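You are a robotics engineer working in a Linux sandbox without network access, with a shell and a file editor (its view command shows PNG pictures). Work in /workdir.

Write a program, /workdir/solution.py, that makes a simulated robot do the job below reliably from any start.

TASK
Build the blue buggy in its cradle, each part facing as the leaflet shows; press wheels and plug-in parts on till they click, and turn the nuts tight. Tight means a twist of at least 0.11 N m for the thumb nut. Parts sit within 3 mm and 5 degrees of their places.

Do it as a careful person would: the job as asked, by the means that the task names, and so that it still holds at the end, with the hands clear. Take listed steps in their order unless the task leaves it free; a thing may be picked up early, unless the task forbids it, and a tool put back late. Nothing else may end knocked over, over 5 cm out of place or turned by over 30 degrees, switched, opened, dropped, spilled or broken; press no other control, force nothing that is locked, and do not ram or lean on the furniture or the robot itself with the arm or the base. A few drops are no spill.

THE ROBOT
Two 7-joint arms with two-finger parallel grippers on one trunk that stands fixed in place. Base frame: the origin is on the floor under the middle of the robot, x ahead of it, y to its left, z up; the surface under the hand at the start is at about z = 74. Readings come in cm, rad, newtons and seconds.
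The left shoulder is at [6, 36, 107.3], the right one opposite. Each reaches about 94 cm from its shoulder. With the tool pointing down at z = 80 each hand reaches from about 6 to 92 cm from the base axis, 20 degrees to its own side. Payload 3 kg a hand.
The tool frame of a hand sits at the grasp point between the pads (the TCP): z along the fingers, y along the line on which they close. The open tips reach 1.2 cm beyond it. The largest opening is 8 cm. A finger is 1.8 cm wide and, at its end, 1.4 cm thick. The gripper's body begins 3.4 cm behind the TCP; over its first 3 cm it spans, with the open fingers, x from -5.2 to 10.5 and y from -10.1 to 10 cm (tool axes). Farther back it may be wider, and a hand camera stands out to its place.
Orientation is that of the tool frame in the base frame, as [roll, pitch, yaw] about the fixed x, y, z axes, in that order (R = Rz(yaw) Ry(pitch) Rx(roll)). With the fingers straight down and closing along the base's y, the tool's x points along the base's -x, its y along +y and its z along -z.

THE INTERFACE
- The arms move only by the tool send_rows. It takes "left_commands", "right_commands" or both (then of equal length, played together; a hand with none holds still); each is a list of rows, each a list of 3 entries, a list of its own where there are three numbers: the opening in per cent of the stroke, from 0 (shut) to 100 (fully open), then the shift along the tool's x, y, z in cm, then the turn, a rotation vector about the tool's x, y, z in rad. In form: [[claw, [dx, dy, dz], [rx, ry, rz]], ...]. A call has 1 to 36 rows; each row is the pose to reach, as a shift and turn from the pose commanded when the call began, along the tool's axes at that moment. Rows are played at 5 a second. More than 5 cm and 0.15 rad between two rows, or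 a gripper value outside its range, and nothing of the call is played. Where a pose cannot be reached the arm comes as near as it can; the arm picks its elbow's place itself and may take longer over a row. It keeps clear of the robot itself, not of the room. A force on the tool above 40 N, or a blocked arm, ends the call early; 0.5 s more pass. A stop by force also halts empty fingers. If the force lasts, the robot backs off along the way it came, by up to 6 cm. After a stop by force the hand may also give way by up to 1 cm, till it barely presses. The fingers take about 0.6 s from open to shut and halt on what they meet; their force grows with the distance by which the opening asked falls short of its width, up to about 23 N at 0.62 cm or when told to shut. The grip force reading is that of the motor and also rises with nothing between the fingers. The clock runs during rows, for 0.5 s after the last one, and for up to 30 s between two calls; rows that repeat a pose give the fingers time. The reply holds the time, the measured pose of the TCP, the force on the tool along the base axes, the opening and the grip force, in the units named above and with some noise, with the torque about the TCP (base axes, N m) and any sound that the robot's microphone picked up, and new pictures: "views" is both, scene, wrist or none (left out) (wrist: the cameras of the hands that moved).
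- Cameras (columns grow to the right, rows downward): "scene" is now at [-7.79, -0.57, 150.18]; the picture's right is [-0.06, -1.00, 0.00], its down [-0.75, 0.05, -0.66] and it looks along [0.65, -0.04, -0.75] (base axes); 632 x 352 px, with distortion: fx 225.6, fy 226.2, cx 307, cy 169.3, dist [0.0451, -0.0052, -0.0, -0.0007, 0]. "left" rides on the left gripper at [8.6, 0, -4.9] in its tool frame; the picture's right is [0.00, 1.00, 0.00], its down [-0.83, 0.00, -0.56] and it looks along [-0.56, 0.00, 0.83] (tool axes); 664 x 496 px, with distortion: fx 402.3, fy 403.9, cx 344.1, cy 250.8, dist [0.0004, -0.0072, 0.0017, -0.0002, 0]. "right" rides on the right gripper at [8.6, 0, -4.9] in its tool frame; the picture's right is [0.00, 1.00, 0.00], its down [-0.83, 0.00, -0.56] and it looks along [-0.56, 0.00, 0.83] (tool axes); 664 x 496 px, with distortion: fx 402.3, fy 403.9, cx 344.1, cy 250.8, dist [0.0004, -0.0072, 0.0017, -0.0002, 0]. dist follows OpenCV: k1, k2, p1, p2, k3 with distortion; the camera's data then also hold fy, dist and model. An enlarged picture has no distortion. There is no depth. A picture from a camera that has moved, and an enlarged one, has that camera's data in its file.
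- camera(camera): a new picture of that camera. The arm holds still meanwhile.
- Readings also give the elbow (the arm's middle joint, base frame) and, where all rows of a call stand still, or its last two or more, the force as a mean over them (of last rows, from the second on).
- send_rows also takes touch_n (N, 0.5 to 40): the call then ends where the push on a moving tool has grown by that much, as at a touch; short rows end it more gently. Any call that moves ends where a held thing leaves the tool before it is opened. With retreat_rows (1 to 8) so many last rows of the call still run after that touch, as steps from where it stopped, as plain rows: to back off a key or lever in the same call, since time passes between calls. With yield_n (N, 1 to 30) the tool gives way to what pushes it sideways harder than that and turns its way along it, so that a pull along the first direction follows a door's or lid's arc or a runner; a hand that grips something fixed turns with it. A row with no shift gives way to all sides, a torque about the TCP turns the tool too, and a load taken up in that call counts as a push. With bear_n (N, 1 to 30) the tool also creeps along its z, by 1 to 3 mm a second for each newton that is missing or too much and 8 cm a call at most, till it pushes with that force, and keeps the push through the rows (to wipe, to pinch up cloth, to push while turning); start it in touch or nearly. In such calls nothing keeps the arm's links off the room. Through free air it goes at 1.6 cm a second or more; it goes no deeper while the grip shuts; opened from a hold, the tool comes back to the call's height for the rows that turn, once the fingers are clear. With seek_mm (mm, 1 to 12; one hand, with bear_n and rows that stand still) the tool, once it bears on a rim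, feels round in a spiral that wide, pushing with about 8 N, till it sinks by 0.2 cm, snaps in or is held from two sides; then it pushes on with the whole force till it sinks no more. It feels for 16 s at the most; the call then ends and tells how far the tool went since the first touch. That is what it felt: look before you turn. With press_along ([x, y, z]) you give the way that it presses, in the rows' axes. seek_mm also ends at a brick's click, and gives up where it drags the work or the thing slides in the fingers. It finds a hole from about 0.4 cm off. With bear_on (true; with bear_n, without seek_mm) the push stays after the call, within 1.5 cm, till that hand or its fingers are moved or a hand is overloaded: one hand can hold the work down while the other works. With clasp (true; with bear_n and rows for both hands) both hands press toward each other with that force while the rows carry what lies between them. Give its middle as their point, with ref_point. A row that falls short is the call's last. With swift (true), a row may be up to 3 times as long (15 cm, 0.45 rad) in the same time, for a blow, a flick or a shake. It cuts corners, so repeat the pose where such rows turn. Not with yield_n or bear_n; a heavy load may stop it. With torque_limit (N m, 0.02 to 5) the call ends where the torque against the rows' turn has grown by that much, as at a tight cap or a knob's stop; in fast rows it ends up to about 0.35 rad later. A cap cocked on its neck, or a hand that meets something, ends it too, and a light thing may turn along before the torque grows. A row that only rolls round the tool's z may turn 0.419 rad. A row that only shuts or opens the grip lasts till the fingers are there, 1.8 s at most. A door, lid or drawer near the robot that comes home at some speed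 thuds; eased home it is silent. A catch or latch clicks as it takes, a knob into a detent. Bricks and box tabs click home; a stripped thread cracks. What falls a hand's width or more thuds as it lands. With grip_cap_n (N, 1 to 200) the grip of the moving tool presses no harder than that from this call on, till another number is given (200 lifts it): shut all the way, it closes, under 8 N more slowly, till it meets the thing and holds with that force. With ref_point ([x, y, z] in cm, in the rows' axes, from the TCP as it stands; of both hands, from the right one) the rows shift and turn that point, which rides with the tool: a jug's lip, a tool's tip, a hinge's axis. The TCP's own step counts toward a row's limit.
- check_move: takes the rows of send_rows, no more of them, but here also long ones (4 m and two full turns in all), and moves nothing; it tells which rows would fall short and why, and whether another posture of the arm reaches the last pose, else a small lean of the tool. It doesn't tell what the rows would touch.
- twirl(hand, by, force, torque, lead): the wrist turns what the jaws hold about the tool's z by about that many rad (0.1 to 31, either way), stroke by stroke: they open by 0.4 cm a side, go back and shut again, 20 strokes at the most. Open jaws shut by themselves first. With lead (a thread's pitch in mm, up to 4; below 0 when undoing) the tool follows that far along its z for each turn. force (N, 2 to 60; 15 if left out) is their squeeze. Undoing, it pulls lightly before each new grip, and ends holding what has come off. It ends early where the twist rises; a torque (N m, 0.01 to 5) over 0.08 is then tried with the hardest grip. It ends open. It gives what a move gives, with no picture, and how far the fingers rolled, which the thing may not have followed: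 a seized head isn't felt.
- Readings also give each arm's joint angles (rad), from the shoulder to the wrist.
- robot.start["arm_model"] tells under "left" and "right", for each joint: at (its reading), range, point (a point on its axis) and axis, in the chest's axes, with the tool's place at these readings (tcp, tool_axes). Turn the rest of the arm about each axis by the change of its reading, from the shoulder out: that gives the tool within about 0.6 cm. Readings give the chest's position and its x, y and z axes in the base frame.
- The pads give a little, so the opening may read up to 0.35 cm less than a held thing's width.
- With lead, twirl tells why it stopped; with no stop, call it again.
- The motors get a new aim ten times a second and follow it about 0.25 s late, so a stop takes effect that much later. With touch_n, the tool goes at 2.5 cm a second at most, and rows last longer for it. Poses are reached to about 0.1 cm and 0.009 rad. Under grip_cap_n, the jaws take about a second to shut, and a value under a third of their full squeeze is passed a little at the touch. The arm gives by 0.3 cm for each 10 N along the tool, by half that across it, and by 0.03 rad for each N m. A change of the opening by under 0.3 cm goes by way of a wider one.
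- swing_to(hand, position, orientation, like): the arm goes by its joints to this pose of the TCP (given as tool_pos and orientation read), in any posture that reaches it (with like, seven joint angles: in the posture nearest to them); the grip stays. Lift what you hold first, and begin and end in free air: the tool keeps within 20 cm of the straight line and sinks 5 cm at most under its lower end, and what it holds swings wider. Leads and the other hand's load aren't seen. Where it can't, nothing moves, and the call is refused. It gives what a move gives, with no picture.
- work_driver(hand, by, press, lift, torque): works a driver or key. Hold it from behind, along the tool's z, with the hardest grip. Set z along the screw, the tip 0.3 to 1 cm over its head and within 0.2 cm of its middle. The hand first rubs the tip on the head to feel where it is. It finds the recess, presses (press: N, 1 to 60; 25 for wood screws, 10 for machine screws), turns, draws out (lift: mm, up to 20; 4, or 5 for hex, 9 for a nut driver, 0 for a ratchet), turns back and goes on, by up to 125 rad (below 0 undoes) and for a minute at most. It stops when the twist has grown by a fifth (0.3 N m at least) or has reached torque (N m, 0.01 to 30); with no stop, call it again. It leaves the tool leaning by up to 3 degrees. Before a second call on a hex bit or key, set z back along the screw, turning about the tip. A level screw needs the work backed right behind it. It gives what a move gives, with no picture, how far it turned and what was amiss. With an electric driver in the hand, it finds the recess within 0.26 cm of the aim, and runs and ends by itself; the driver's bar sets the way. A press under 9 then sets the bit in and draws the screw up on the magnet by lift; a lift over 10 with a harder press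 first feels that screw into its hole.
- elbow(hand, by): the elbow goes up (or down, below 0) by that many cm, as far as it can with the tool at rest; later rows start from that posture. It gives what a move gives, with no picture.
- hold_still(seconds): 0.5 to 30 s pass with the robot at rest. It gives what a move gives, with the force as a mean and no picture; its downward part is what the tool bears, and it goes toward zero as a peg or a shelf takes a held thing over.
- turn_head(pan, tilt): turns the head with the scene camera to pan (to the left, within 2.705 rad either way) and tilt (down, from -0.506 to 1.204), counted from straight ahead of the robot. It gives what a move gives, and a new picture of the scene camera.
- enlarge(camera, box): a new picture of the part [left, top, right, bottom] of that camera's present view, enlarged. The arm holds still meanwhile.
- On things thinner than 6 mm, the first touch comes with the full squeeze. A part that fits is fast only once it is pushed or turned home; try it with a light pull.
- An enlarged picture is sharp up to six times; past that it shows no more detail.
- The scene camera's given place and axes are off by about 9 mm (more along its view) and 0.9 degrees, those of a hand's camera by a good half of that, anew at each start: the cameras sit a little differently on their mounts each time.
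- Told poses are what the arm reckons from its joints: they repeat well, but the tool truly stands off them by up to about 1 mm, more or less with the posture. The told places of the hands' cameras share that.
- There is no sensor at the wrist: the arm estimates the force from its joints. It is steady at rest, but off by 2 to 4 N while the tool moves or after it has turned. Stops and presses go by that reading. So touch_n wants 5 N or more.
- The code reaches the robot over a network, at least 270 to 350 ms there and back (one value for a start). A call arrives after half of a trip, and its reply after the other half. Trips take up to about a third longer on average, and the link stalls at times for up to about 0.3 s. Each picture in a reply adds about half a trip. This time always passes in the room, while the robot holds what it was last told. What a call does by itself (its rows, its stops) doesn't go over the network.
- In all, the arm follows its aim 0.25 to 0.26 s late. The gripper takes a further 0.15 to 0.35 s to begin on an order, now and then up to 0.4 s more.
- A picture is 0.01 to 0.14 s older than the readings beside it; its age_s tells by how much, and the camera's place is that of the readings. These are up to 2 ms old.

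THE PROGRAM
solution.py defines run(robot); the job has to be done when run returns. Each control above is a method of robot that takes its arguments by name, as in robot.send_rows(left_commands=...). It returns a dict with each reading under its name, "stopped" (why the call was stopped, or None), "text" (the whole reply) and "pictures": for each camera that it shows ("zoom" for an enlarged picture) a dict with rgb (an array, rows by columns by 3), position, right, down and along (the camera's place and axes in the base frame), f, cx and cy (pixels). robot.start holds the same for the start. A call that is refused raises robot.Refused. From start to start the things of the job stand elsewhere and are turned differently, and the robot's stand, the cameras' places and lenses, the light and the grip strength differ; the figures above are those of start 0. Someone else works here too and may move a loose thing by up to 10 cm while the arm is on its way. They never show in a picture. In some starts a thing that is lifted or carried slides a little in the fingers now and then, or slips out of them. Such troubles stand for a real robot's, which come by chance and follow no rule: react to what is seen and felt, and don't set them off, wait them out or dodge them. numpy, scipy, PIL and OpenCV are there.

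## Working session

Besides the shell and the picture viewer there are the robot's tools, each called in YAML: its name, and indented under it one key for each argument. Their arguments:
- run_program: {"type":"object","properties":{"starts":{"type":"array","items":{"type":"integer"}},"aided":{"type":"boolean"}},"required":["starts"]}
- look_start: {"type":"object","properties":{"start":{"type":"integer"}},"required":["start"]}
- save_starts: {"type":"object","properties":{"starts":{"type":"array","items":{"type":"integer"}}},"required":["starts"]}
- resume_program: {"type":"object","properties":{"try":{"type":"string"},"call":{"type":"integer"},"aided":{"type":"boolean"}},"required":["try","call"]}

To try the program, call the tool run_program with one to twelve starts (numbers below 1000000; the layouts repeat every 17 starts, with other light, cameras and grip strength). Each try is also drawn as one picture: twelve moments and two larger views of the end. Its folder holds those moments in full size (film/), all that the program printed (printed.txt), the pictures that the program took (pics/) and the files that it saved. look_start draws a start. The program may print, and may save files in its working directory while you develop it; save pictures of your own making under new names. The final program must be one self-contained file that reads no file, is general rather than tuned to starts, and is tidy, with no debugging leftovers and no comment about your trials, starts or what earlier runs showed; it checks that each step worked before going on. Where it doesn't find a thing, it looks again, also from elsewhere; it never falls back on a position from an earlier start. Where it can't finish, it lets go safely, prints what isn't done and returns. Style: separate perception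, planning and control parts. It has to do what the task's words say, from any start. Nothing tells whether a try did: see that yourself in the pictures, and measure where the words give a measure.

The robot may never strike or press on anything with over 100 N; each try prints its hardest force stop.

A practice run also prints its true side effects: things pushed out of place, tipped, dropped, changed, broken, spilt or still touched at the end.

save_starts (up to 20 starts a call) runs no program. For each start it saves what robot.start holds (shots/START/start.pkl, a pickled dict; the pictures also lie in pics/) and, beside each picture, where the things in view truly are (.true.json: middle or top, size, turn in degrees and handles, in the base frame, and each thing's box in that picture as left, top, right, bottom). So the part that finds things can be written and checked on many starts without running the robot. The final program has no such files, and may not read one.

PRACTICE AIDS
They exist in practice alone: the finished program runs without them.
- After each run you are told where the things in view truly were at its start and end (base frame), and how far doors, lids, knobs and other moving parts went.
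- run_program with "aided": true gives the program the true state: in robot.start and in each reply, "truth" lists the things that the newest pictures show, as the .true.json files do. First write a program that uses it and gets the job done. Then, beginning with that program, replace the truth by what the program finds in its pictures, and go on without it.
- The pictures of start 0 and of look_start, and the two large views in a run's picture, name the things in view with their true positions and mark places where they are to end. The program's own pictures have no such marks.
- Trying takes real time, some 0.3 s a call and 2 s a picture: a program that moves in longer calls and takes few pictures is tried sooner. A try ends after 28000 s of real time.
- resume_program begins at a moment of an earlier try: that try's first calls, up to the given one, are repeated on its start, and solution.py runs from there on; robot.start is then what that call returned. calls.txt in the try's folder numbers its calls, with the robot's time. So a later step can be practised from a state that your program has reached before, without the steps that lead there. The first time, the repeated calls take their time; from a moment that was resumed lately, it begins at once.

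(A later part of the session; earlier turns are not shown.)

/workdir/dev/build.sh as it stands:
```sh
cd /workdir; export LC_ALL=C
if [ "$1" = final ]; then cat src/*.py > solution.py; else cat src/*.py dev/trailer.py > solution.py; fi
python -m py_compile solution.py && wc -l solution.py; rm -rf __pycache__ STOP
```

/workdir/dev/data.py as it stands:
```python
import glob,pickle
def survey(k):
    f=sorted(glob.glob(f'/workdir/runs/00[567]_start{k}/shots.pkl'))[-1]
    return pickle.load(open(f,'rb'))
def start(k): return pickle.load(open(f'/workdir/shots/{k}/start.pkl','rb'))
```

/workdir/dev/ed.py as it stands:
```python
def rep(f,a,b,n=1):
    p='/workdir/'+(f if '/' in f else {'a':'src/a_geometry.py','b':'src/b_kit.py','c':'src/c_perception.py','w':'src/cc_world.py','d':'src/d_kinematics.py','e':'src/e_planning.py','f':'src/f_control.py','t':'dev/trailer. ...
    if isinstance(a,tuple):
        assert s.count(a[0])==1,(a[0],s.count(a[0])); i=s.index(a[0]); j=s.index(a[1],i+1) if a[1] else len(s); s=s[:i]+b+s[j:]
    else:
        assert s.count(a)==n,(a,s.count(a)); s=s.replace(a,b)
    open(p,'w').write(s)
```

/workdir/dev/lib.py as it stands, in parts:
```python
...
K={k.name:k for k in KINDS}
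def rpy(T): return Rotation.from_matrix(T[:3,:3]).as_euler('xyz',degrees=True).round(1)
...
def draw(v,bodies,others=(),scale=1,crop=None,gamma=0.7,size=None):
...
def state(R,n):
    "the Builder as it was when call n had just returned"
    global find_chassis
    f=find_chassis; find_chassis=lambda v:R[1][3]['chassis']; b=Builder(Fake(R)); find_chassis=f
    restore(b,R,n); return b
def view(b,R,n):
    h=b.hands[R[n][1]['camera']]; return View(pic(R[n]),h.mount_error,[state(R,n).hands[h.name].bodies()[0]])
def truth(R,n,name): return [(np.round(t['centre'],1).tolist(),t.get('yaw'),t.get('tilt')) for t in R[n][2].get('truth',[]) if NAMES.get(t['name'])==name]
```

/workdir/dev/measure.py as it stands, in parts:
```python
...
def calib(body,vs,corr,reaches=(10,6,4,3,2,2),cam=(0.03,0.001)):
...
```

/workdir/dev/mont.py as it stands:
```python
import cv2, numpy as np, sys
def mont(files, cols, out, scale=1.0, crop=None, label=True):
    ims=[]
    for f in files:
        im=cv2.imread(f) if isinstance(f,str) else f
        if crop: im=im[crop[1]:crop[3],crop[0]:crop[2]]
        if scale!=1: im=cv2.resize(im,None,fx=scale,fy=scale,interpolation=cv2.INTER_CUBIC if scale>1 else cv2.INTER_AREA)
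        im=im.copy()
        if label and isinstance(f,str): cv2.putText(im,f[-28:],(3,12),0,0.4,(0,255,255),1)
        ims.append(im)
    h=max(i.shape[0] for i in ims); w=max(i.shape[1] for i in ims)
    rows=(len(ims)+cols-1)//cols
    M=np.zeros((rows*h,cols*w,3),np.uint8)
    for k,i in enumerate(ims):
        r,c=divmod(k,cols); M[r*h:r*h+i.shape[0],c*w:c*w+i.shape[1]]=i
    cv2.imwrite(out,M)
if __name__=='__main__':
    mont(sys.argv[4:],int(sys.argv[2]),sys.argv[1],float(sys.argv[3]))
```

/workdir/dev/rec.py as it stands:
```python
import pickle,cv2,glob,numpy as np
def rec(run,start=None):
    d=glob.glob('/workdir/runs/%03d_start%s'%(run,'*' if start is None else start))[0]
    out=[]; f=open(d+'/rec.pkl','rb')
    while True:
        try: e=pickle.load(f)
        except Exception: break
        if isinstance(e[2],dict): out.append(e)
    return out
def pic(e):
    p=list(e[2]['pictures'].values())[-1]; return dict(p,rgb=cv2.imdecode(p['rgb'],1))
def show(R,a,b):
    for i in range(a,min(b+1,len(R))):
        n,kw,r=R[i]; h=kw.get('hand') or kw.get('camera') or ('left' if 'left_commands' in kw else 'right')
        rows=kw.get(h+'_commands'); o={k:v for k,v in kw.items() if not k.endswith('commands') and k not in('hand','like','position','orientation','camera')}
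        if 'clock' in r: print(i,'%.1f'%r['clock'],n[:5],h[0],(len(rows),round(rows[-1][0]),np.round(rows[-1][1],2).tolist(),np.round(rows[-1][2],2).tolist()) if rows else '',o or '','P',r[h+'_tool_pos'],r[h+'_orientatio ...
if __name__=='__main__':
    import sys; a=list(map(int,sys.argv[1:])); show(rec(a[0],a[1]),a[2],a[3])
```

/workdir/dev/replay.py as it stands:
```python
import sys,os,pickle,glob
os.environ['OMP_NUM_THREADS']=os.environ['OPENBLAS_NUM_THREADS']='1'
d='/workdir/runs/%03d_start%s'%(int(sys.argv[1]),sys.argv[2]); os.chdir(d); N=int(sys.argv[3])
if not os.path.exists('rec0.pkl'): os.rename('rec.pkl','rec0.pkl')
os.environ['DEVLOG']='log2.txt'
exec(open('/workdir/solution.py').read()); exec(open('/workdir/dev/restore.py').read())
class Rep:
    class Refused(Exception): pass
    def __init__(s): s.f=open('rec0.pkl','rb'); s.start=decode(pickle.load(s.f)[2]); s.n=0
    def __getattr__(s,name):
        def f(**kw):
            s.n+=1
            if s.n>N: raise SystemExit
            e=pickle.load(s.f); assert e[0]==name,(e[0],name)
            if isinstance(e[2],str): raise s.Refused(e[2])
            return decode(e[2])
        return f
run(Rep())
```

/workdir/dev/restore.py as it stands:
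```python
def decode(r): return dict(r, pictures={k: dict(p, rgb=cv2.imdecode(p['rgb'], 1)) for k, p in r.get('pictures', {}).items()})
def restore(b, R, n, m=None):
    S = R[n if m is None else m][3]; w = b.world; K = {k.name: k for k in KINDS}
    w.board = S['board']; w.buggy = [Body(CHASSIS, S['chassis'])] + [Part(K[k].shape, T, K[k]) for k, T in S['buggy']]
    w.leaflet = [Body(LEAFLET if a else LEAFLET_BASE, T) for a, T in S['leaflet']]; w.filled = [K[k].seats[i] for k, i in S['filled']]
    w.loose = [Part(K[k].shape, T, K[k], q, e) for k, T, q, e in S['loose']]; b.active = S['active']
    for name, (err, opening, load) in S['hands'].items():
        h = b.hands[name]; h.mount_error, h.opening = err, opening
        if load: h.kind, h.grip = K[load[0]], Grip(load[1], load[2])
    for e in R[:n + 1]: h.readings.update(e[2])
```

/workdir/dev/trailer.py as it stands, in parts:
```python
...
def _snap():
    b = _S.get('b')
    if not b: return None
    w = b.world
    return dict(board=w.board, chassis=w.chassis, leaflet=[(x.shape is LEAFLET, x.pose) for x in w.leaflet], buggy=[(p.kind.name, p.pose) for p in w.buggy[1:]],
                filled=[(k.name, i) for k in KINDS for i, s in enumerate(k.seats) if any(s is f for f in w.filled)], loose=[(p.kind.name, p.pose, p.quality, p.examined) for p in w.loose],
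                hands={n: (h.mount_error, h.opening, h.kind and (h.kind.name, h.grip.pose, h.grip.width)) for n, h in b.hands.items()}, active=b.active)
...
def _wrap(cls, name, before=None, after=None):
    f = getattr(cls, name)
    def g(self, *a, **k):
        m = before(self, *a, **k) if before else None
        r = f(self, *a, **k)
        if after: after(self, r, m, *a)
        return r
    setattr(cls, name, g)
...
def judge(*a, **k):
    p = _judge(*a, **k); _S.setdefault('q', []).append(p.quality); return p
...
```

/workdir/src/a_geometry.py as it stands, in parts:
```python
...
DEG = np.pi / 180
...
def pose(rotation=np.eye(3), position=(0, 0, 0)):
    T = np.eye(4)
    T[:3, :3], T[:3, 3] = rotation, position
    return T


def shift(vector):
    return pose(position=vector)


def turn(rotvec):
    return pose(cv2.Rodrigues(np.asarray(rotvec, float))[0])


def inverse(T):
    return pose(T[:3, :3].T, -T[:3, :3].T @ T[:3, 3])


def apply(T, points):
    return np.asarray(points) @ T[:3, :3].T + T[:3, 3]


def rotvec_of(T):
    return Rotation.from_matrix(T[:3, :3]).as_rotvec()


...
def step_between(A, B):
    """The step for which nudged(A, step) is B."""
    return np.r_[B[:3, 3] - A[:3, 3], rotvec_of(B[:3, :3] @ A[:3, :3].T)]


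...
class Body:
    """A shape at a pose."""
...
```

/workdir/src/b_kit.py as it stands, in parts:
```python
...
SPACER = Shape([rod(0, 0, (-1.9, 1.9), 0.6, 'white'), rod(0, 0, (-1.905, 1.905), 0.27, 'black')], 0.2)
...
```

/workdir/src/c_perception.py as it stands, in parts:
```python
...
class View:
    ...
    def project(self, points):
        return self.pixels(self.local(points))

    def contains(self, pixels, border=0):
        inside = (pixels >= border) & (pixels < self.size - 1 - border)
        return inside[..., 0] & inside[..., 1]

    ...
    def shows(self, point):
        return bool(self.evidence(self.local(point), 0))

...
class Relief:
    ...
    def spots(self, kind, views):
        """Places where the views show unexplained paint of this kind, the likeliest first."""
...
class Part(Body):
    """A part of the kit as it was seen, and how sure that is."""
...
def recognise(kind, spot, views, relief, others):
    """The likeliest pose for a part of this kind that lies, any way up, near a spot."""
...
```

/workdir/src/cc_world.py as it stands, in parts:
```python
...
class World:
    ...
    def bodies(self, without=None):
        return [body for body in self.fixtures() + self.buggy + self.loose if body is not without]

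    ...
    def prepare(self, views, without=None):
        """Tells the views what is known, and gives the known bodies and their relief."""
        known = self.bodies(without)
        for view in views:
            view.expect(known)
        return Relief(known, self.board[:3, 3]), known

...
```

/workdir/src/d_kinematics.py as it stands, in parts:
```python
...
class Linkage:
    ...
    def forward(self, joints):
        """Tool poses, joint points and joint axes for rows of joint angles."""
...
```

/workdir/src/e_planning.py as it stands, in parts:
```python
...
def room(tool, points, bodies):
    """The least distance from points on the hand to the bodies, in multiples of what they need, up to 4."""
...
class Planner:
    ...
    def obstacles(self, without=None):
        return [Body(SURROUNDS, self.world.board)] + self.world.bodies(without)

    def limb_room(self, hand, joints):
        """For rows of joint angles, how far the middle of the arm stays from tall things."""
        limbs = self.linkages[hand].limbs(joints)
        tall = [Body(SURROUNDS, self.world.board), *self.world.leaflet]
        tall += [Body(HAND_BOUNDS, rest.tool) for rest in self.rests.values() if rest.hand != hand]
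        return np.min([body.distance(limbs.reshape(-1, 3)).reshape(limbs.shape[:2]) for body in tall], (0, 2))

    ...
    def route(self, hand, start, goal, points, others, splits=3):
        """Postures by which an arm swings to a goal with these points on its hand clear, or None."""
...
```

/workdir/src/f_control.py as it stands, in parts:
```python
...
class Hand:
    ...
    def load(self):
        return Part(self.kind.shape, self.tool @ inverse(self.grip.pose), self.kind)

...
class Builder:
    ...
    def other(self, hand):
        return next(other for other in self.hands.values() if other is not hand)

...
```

View /workdir/dev/v.png

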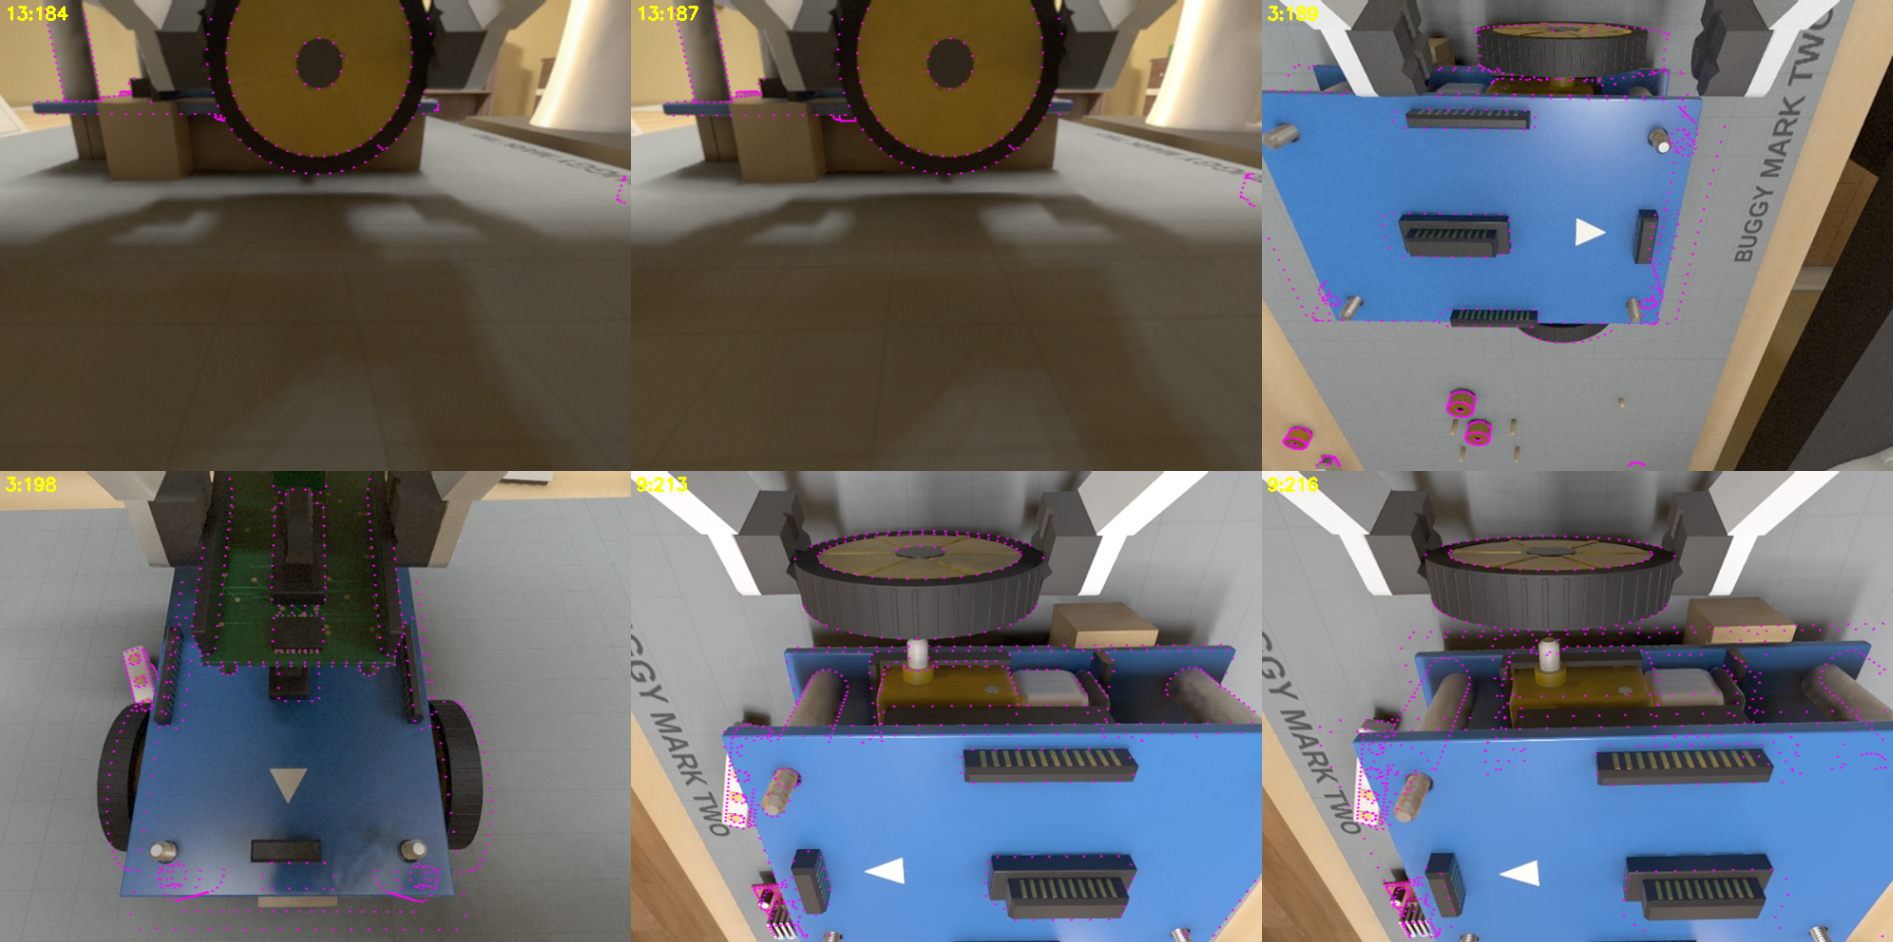

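```bash
cd /workdir; cat > dev/t26.py <<'E'
exec(open('/workdir/dev/lib.py').read())
run=int(sys.argv[1])
for d in sorted(glob.glob('/workdir/runs/%03d_start*'%run)):
    k=int(d.rpartition('start')[2]); R=rec(run,k); E={'left':[],'right':[]}; M={}
    for n in range(1,len(R)-1):
        if R[n][0]=='camera':
            h=R[n][1]['camera']; err,op,load=R[n+1][3]['hands'][h]; M[h]=err
            if load:
                r=[e[2] for e in R[:n] if 'clock' in e[2]][-1]; T=pose(Rotation.from_euler('xyz',r[h+'_orientation']).as_matrix(),r[h+'_tool_pos'])
                m=apply(T@inverse(load[1]),K[load[0]].shape.middle); t=[np.array(c) for c,_,_ in truth(R,n,load[0])]
                if t:
                    e=min((m-c for c in t),key=np.linalg.norm)
                    if np.linalg.norm(e)<0.4: E[h].append(e@T[:3,:3])
    for h in E:
        if E[h]: print(k,h[0],len(E[h]),np.mean(E[h],0),np.std(E[h],0),'mount',M[h][:3,3],rotvec_of(M[h])/DEG)
E
python dev/t26.py 18; python - <<'E'
exec(open('/workdir/dev/lib.py').read())
C=pickle.load(open('/workdir/dev/calib.pkl','rb'))
A=np.array([np.r_[e[:3,3],rotvec_of(e)/DEG] for k in C for e in C[k][1].values()]); print(A.mean(0),A.std(0))
E
```

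```text
0 l 12 [-0.06 -0.01 -0.1 ] [0.04 0.03 0.03] mount [ 0.3   0.   -0.87] [ 0.02 -0.01  0.24]
1 l 8 [-0.1  -0.04 -0.05] [0.09 0.05 0.02] mount [-0.17  0.06 -0.63] [0.4  0.12 0.17]
1 r 2 [ 0.   -0.   -0.12] [0.   0.03 0.04] mount [0.02 0.01 0.22] [-0.52  0.15  0.38]
13 l 18 [-0.04 -0.02 -0.13] [0.04 0.04 0.05] mount [ 0.4  -0.56 -0.92] [-0.21 -0.    0.06]
13 r 4 [-0.02  0.03 -0.08] [0.02 0.03 0.03] mount [ 0.34 -0.17 -1.45] [ 0.23  0.3  -0.33]
3 l 12 [-0.1  -0.04 -0.08] [0.03 0.03 0.03] mount [-0.34  0.44 -1.38] [ 0.14  0.11 -0.23]
3 r 10 [-0.05 -0.02 -0.13] [0.06 0.04 0.05] mount [-0.13 -0.04  0.16] [-0.2   0.12  0.01]
32 l 10 [-0.07 -0.   -0.19] [0.05 0.04 0.07] mount [ 0.61  0.48 -0.04] [-0.45  0.22  0.18]
32 r 8 [-0.01 -0.01 -0.15] [0.06 0.03 0.04] mount [-0.68  0.23 -0.52] [-0.31 -0.07 -0.05]
4 l 17 [-0.08  0.03 -0.06] [0.05 0.1  0.04] mount [-0.29  0.44  0.75] [-0.2  -0.08 -0.37]
4 r 5 [-0.07  0.1  -0.05] [0.07 0.03 0.03] mount [-0.33  0.05 -0.33] [ 0.33  0.5  -0.23]
9 l 21 [-0.05  0.02 -0.13] [0.05 0.06 0.06] mount [-0.3   0.68 -0.03] [ 0.18 -0.29 -0.1 ]
9 r 2 [ 0.07  0.05 -0.08] [0.02 0.   0.01] mount [ 0.21  0.59 -0.73] [-0.1   0.16 -0.43]
[-0.03  0.14 -0.33  0.08  0.09 -0.03] [0.26 0.34 0.53 0.32 0.27 0.34]
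```

```bash
cd /workdir; python - <<'E'
import sys; sys.path.insert(0,'/workdir/dev')
from ed import rep
rep('t',"_judge = judge\n","_wrap(Planner, 'route', None, lambda s, r, m, *a: r or len(a) > 5 or pickle.dump((_S['n'], _snap(), a[:4]), open('route%d.pkl' % _S['n'], 'wb')))\n_judge = judge\n")
E
sh dev/build.sh; (for a in "1 170" "3 229"; do python dev/replay.py 18 $a; done) >/tmp/a.txt 2>&1 & (for a in "13 200" "4 265"; do python dev/replay.py 18 $a; done) > /tmp/b.txt 2>&1; wait; ls runs/018*/route*; grep -h REFUSED runs/01[78]*/log.txt | head
cat > dev/t27.py <<'E'
exec(open('/workdir/dev/lib.py').read())
for f in sorted(glob.glob('/workdir/runs/%s*/route*.pkl'%sys.argv[1])):
    run,k=map(int,f.split('/')[3].split('_start')); R=rec(run,k); n,S,(h,q0,q1,pts)=pickle.load(open(f,'rb'))
    R[n]=(*R[n][:3],S); b=state(R,n); pl=b.planner; L=pl.linkages[h]; oth=b.other(b.hands[h]).bodies()
    t=time.time(); r=pl.route(h,q0,q1,pts,oth)
    path=np.linspace(q0,q1,9); T=L.forward(path)[0]
    print(run,k,n,h,r and len(r),'%.1fs'%(time.time()-t))
    if not r: print('  ',q0,q1,T[0,:3,3],T[-1,:3,3],'\n   free',np.array([room(t,pts+[0,0,0,1.2],pl.obstacles()+oth) for t in T]).round(1),'limb',pl.limb_room(h,path).round(),'dev',np.abs(T[:,:3,3]-np.linspace(T[0,:3,3],T[-1,:3,3],9)).max(0),'z',T[:,2,3].round())
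E
python dev/t27.py 018
```

```text
2021 solution.py
runs/018_start1/route154.pkl
runs/018_start1/route167.pkl
runs/018_start1/route78.pkl
runs/018_start13/route196.pkl
runs/018_start3/route227.pkl
runs/018_start4/route224.pkl
runs/018_start4/route230.pkl
runs/018_start4/route242.pkl
18 1 154 left None 0.3s
   [0.67 0.04 0.03 2.57 0.05 0.72 0.14] [-0.    0.58 -0.    1.75  0.45  0.99 -2.18] [37.19  9.51 87.53] [69.57 30.83 87.61] 
   free [ 2.1  3.   2.7  3.   3.4  1.1 -0.1 -0.1  2.1] limb [34. 30. 26. 22. 18. 14. 11.  9. 12.] dev [1.7  4.44 0.49] z [88. 88. 88. 88. 88. 88. 88. 88. 88.]
18 1 167 left None 0.2s
   [-0.13  0.72  0.02  1.57  0.72  1.32  0.79] [0.96 0.64 0.   1.66 0.09 1.63 0.09] [69.68 31.25 87.67] [34.07 -7.12 87.77] 
   free [ 2.2 -0.1 -0.1  1.8  2.7  1.4  2.9  3.1  4. ] limb [15.  7.  5.  7. 10. 14. 19. 20. 11.] dev [2.76 6.4  0.78] z [88. 87. 87. 87. 87. 87. 87. 87. 88.]
18 1 78 right None 0.6s
   [ 0.92  0.49  0.07  1.55  0.11  1.11 -1.68] [ 1.46  0.32 -0.    1.83 -0.16  0.96  1.38] [ 42.43  22.43 100.62] [ 14.77  27.31 100.51] 
   free [ 3.7  1.7  0.3 -0.3  0.2  1.8  4.   4.   4. ] limb [ 9.  7.  6.  4.  4.  3.  4.  7. 11.] dev [0.09 1.58 0.08] z [101. 101. 101. 101. 100. 100. 100. 100. 101.]
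18 13 196 left None 0.5s
   [ 0.77  0.13  0.05  2.47  1.35  0.42 -2.04] [ 1.06  1.09 -0.    0.85 -0.49  1.54 -0.94] [40.33 -1.42 89.6 ] [ 50.09 -23.02  88.4 ] 
   free [3.5 2.8 3.3 3.7 3.9 4.  4.  4.  4. ] limb [28. 29. 23. 17. 13. 10.  7.  4.  2.] dev [3.79 8.89 1.65] z [90. 91. 91. 91. 90. 88. 87. 87. 88.]
18 3 227 left None 0.2s
   [-0.13 -0.89 -0.01  2.8  -0.    1.24 -0.14] [ 0.96  0.85  0.    1.24 -0.22  1.38 -0.53] [ 33.99  39.92 107.98] [ 48.52 -17.75  88.05] 
   free [4. 4. 4. 4. 4. 4. 4. 4. 4.] limb [21. 25. 24. 25. 28. 30. 27. 18.  8.] dev [12.7   6.92 10.89] z [108. 110. 111. 111. 109. 106. 101.  95.  88.]
18 4 224 left None 0.4s
   [-0.21  0.22  0.01  2.31  0.35  0.93 -2.6 ] [ 1.09  0.94 -0.    1.23 -0.5   2.05 -0.44] [52.25 41.55 87.92] [40.44 -7.24 89.39] 
   free [4.  4.  4.  1.8 2.3 2.2 0.5 1.6 3.2] limb [16. 25. 17. 12. 13. 16. 20. 12.  7.] dev [6.27 1.76 1.78] z [88. 88. 87. 87. 87. 87. 88. 88. 89.]
18 4 230 left None 0.3s
   [ 0.73  0.8   0.1   1.33  0.04  1.39 -2.87] [ 1.47  0.96 -0.    1.19 -0.8   1.61 -0.81] [ 50.43 -12.64  87.68] [ 27.81 -27.9   87.94] 
   free [4. 4. 4. 4. 4. 4. 4. 4. 4.] limb [21. 15.  8.  2.  0.  1.  2.  5. 11.] dev [0.72 0.42 1.97] z [88. 87. 86. 86. 86. 86. 86. 87. 88.]
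18 4 242 right None 0.6s
   [ 0.35  0.45  0.07  1.93  0.18  1.32 -2.87] [ 1.08  0.85 -0.    1.31 -0.42  1.88 -0.42] [ 50.76 -12.27  88.36] [40.38  9.29 89.53] 
   free [4.  3.  1.3 0.6 1.3 0.8 1.6 1.8 3.2] limb [17. 17. 18. 19. 21. 18. 12.  6.  3.] dev [1.12 0.18 0.93] z [88. 88. 88. 88. 88. 88. 88. 89. 90.]
```

```bash
cd /workdir; grep -E "found|stock|forgot|examine" runs/018_start0/log.txt | cut -c1-120; cat > dev/t28.py <<'E'
exec(open('/workdir/dev/lib.py').read())
R=rec(18,0); b=state(R,31); w=b.world
N=[n for n in range(31) if R[n][0]=='camera']; V=[view(b,R,n) for n in N]
print(w.leaflet[0].pose[:3,3],rpy(w.leaflet[1].pose),step_between(w.chassis,w.board))
relief,known=w.prepare(V); kind=K['spacer']; S=relief.spots(kind,V); print(S[:8].round(1).tolist())
for s in [*S[:4],np.array([62.5,34.9,76.8])]:
    p=recognise(kind,s,V,relief,known); print(p.middle,rpy(p.pose),p.quality)
ims=[draw(v,[p]+w.loose,size=300,crop=4) for v in V if v.shows(p.middle)][:5]
g=Body(SPACER,shift((77.8,12.1,74.8))@turn(np.pi/2*X))
ims+=[draw(v,[g]+w.leaflet,size=300,crop=6) for v in V if v.contains(v.project(g.middle))][:4]
p=pic(pickle.load(open('/workdir/dev/x.pkl','rb'))) if 0 else None
mont(ims+[cv2.resize(cv2.imread(sorted(glob.glob('/workdir/runs/018_start0/pics/*.png'))[-1])[::-1,::-1],(300,224))],5,'/workdir/dev/v.png')
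E
python dev/t28.py
```

```text
30 48s found wheel [60.6 -35. 75.3] [-11 -19 121] q1.03 err[0.09 0.01 0.03]
30 48s found strip [60.4 40.4 74.8] [-180 0 104] q0.67
30 48s stock: missing ['spacer'] chassis [58.04 1.04 78.42]
55 131s examine motor [49.5 -14.7 76.9] [-48 11 33] q0.18 err[0.07 2.76 0.03] 2 moved 3.22 2.29
61 146s found motor [49.4 -17.5 76.9] [-180 0 -6] q0.98 err[0.05 0.04 0.04]
61 146s found spacer [76.8 6.1 74.7] [168 -90 -71] q0.73 err[7.86 12.3 -3.05]
61 146s stock: missing [] chassis [58.02 1.07 78.5 ]
85 190s examine battery [45. 6.1 77.5] [0 0 -107] q1.09 err[0.03 0.03 0.11] 2 moved 0.94 0.00
148 338s examine spacer [78.3 6.8 74.6] [90 0 7] q0.39 err[14.63 2.24 -5.71] 2 moved 1.73 0.01
154 351s found spacer [77.6 12.8 74.9] [132 89 49] q0.77 err[13.95 8.21 -5.45]
154 351s stock: missing [] chassis [58.01 1.07 78.52]
158 388s examine spacer [77.8 12.1 74.8] [-90 -2 -173] q0.64 err[14.08 7.5 -5.48] 2 moved 0.73 0.02
[79.16 -5.5  74.11] [ 0.  -0.   6.8] [-0.02 -0.01  0.01  0.   -0.    0.  ]
[[62.5, 34.8, 75.0], [44.3, 1.3, 76.8], [65.0, 38.0, 75.0], [61.0, 6.3, 76.8], [58.3, 6.3, 76.8], [65.5, 4.3, 76.8], [59.5, -19.0, 76.8], [67.5, -19.0, 76.8]]
[61.06 35.06 74.63] [161.3  90.  163.8] 0.5498753737775764
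[44.26  0.23 76.4 ] [90.   0.   0.5] 0.41431440734235325
[63.74 36.69 74.64] [-4.1 90.  47.6] 0.30115582459691376
[62.07  6.23 76.44] [  -0.1  -90.  -179.5] 0.4758966165090197
[62.91 35.1  74.68] [-94.    6.3  90.5] 0.5399469167998486Traceback (most recent call last):
  File "/workdir/dev/t28.py", line 10, in <module>
    ims+=[draw(v,[g]+w.leaflet,size=300,crop=6) for v in V if v.contains(v.project(g.middle))][:4]
          ~~~~^^^^^^^^^^^^^^^^^^^^^^^^^^^^^^^^^
  File "<string>", line 18, in draw
  File "/workdir/src/c_perception.py", line 187, in outline
    points, tangents = shown_edges(body.shape, eye, min(0.3, 5 * np.linalg.norm(eye) / view.focal))
                       ~~~~~~~~~~~^^^^^^^^^^^^^^^^^^^^^^^^^^^^^^^^^^^^^^^^^^^^^^^^^^^^^^^^^^^^^^^^^
  File "/workdir/src/c_perception.py", line 36, in shown_edges
    sight = unit(eye - shape.edges[:, :3])
                       ^^^^^^^^^^^
AttributeError: 'Shape' object has no attribute 'edges'
```

View /workdir/dev/v.png

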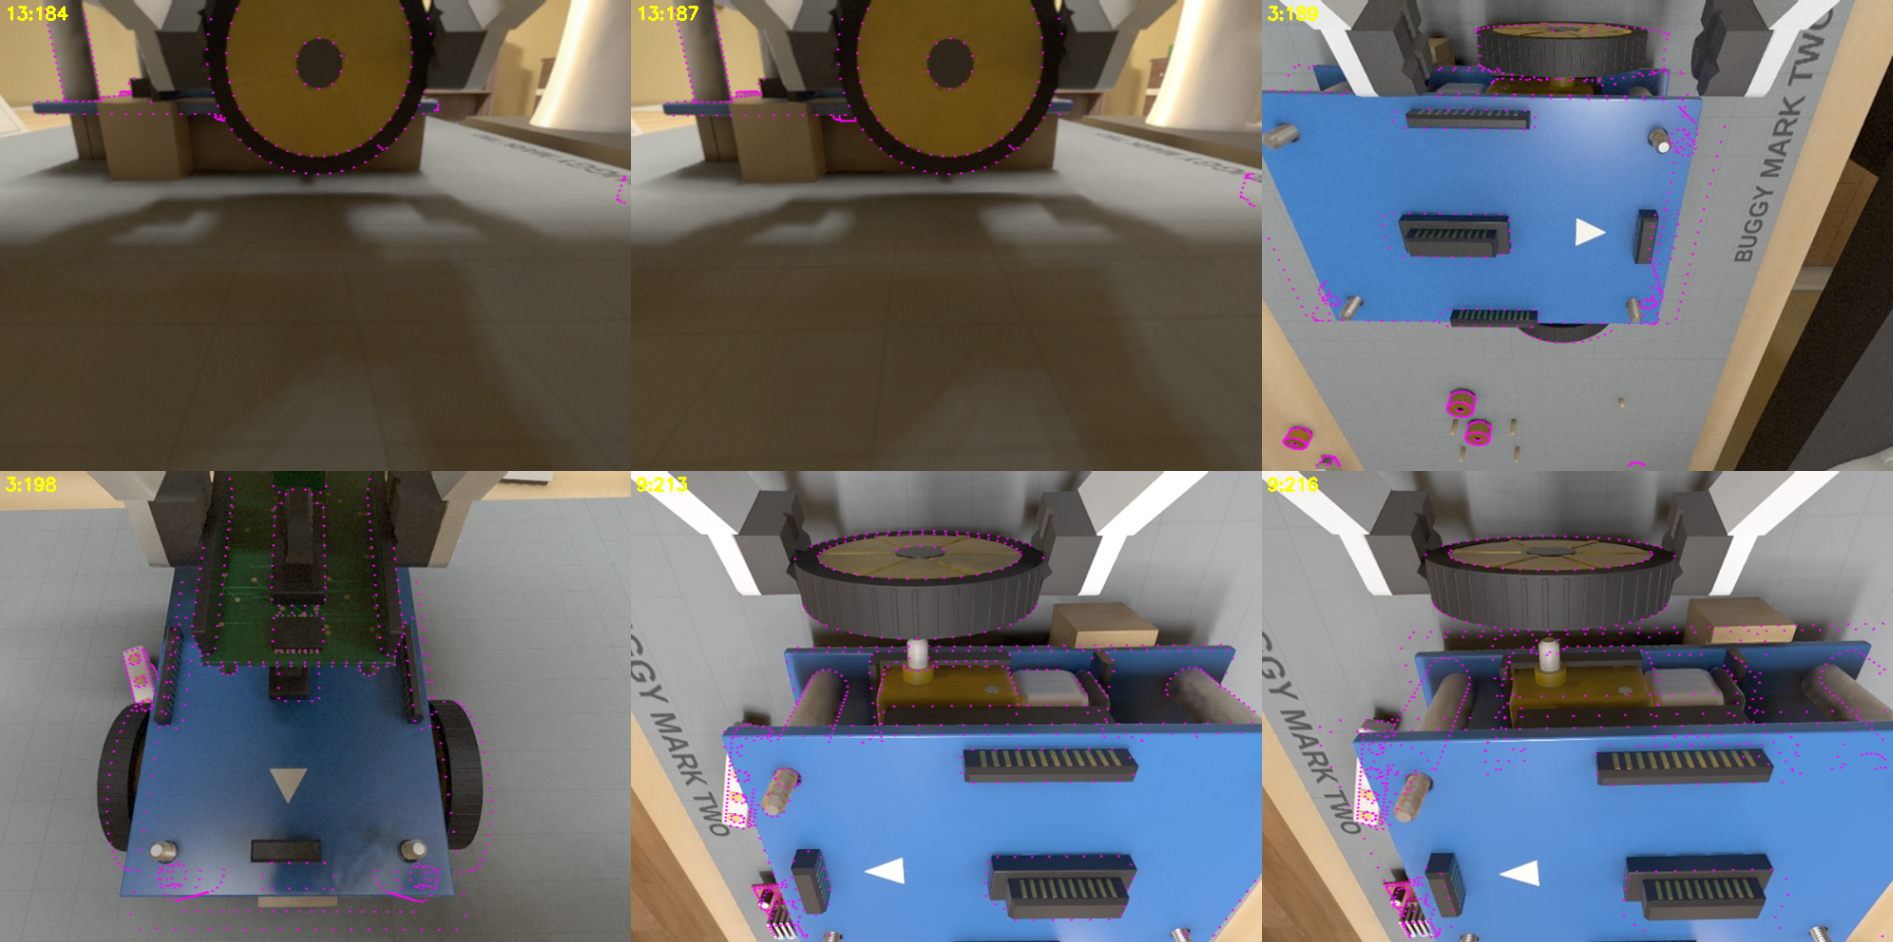

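```bash
cd /workdir; cat > dev/t28.py <<'E'
exec(open('/workdir/dev/lib.py').read())
R=rec(18,0); b=state(R,31); w=b.world
N=[n for n in range(31) if R[n][0]=='camera']; V=[view(b,R,n) for n in N]
relief,known=w.prepare(V); kind=K['spacer']
p=judge(Part(SPACER,shift((62.5,34.9,77.7)),kind),V,known); print(p.middle,p.quality)
ims=[draw(v,[p]+w.loose,size=260,crop=4) for v in V if v.shows(p.middle)][:4]
g=Body(SPACER,shift((77.8,12.1,74.8))@turn(np.pi/2*X))
ims+=[draw(v,[g]+w.leaflet[:1],size=260,crop=6) for v in V if v.contains(v.project(g.middle))][:4]
mont(ims,4,'/workdir/dev/v.png')
E
rm dev/v.png; python dev/t28.py
```

```text
[62.53 34.98 77.75] 0.8592063860425211
```

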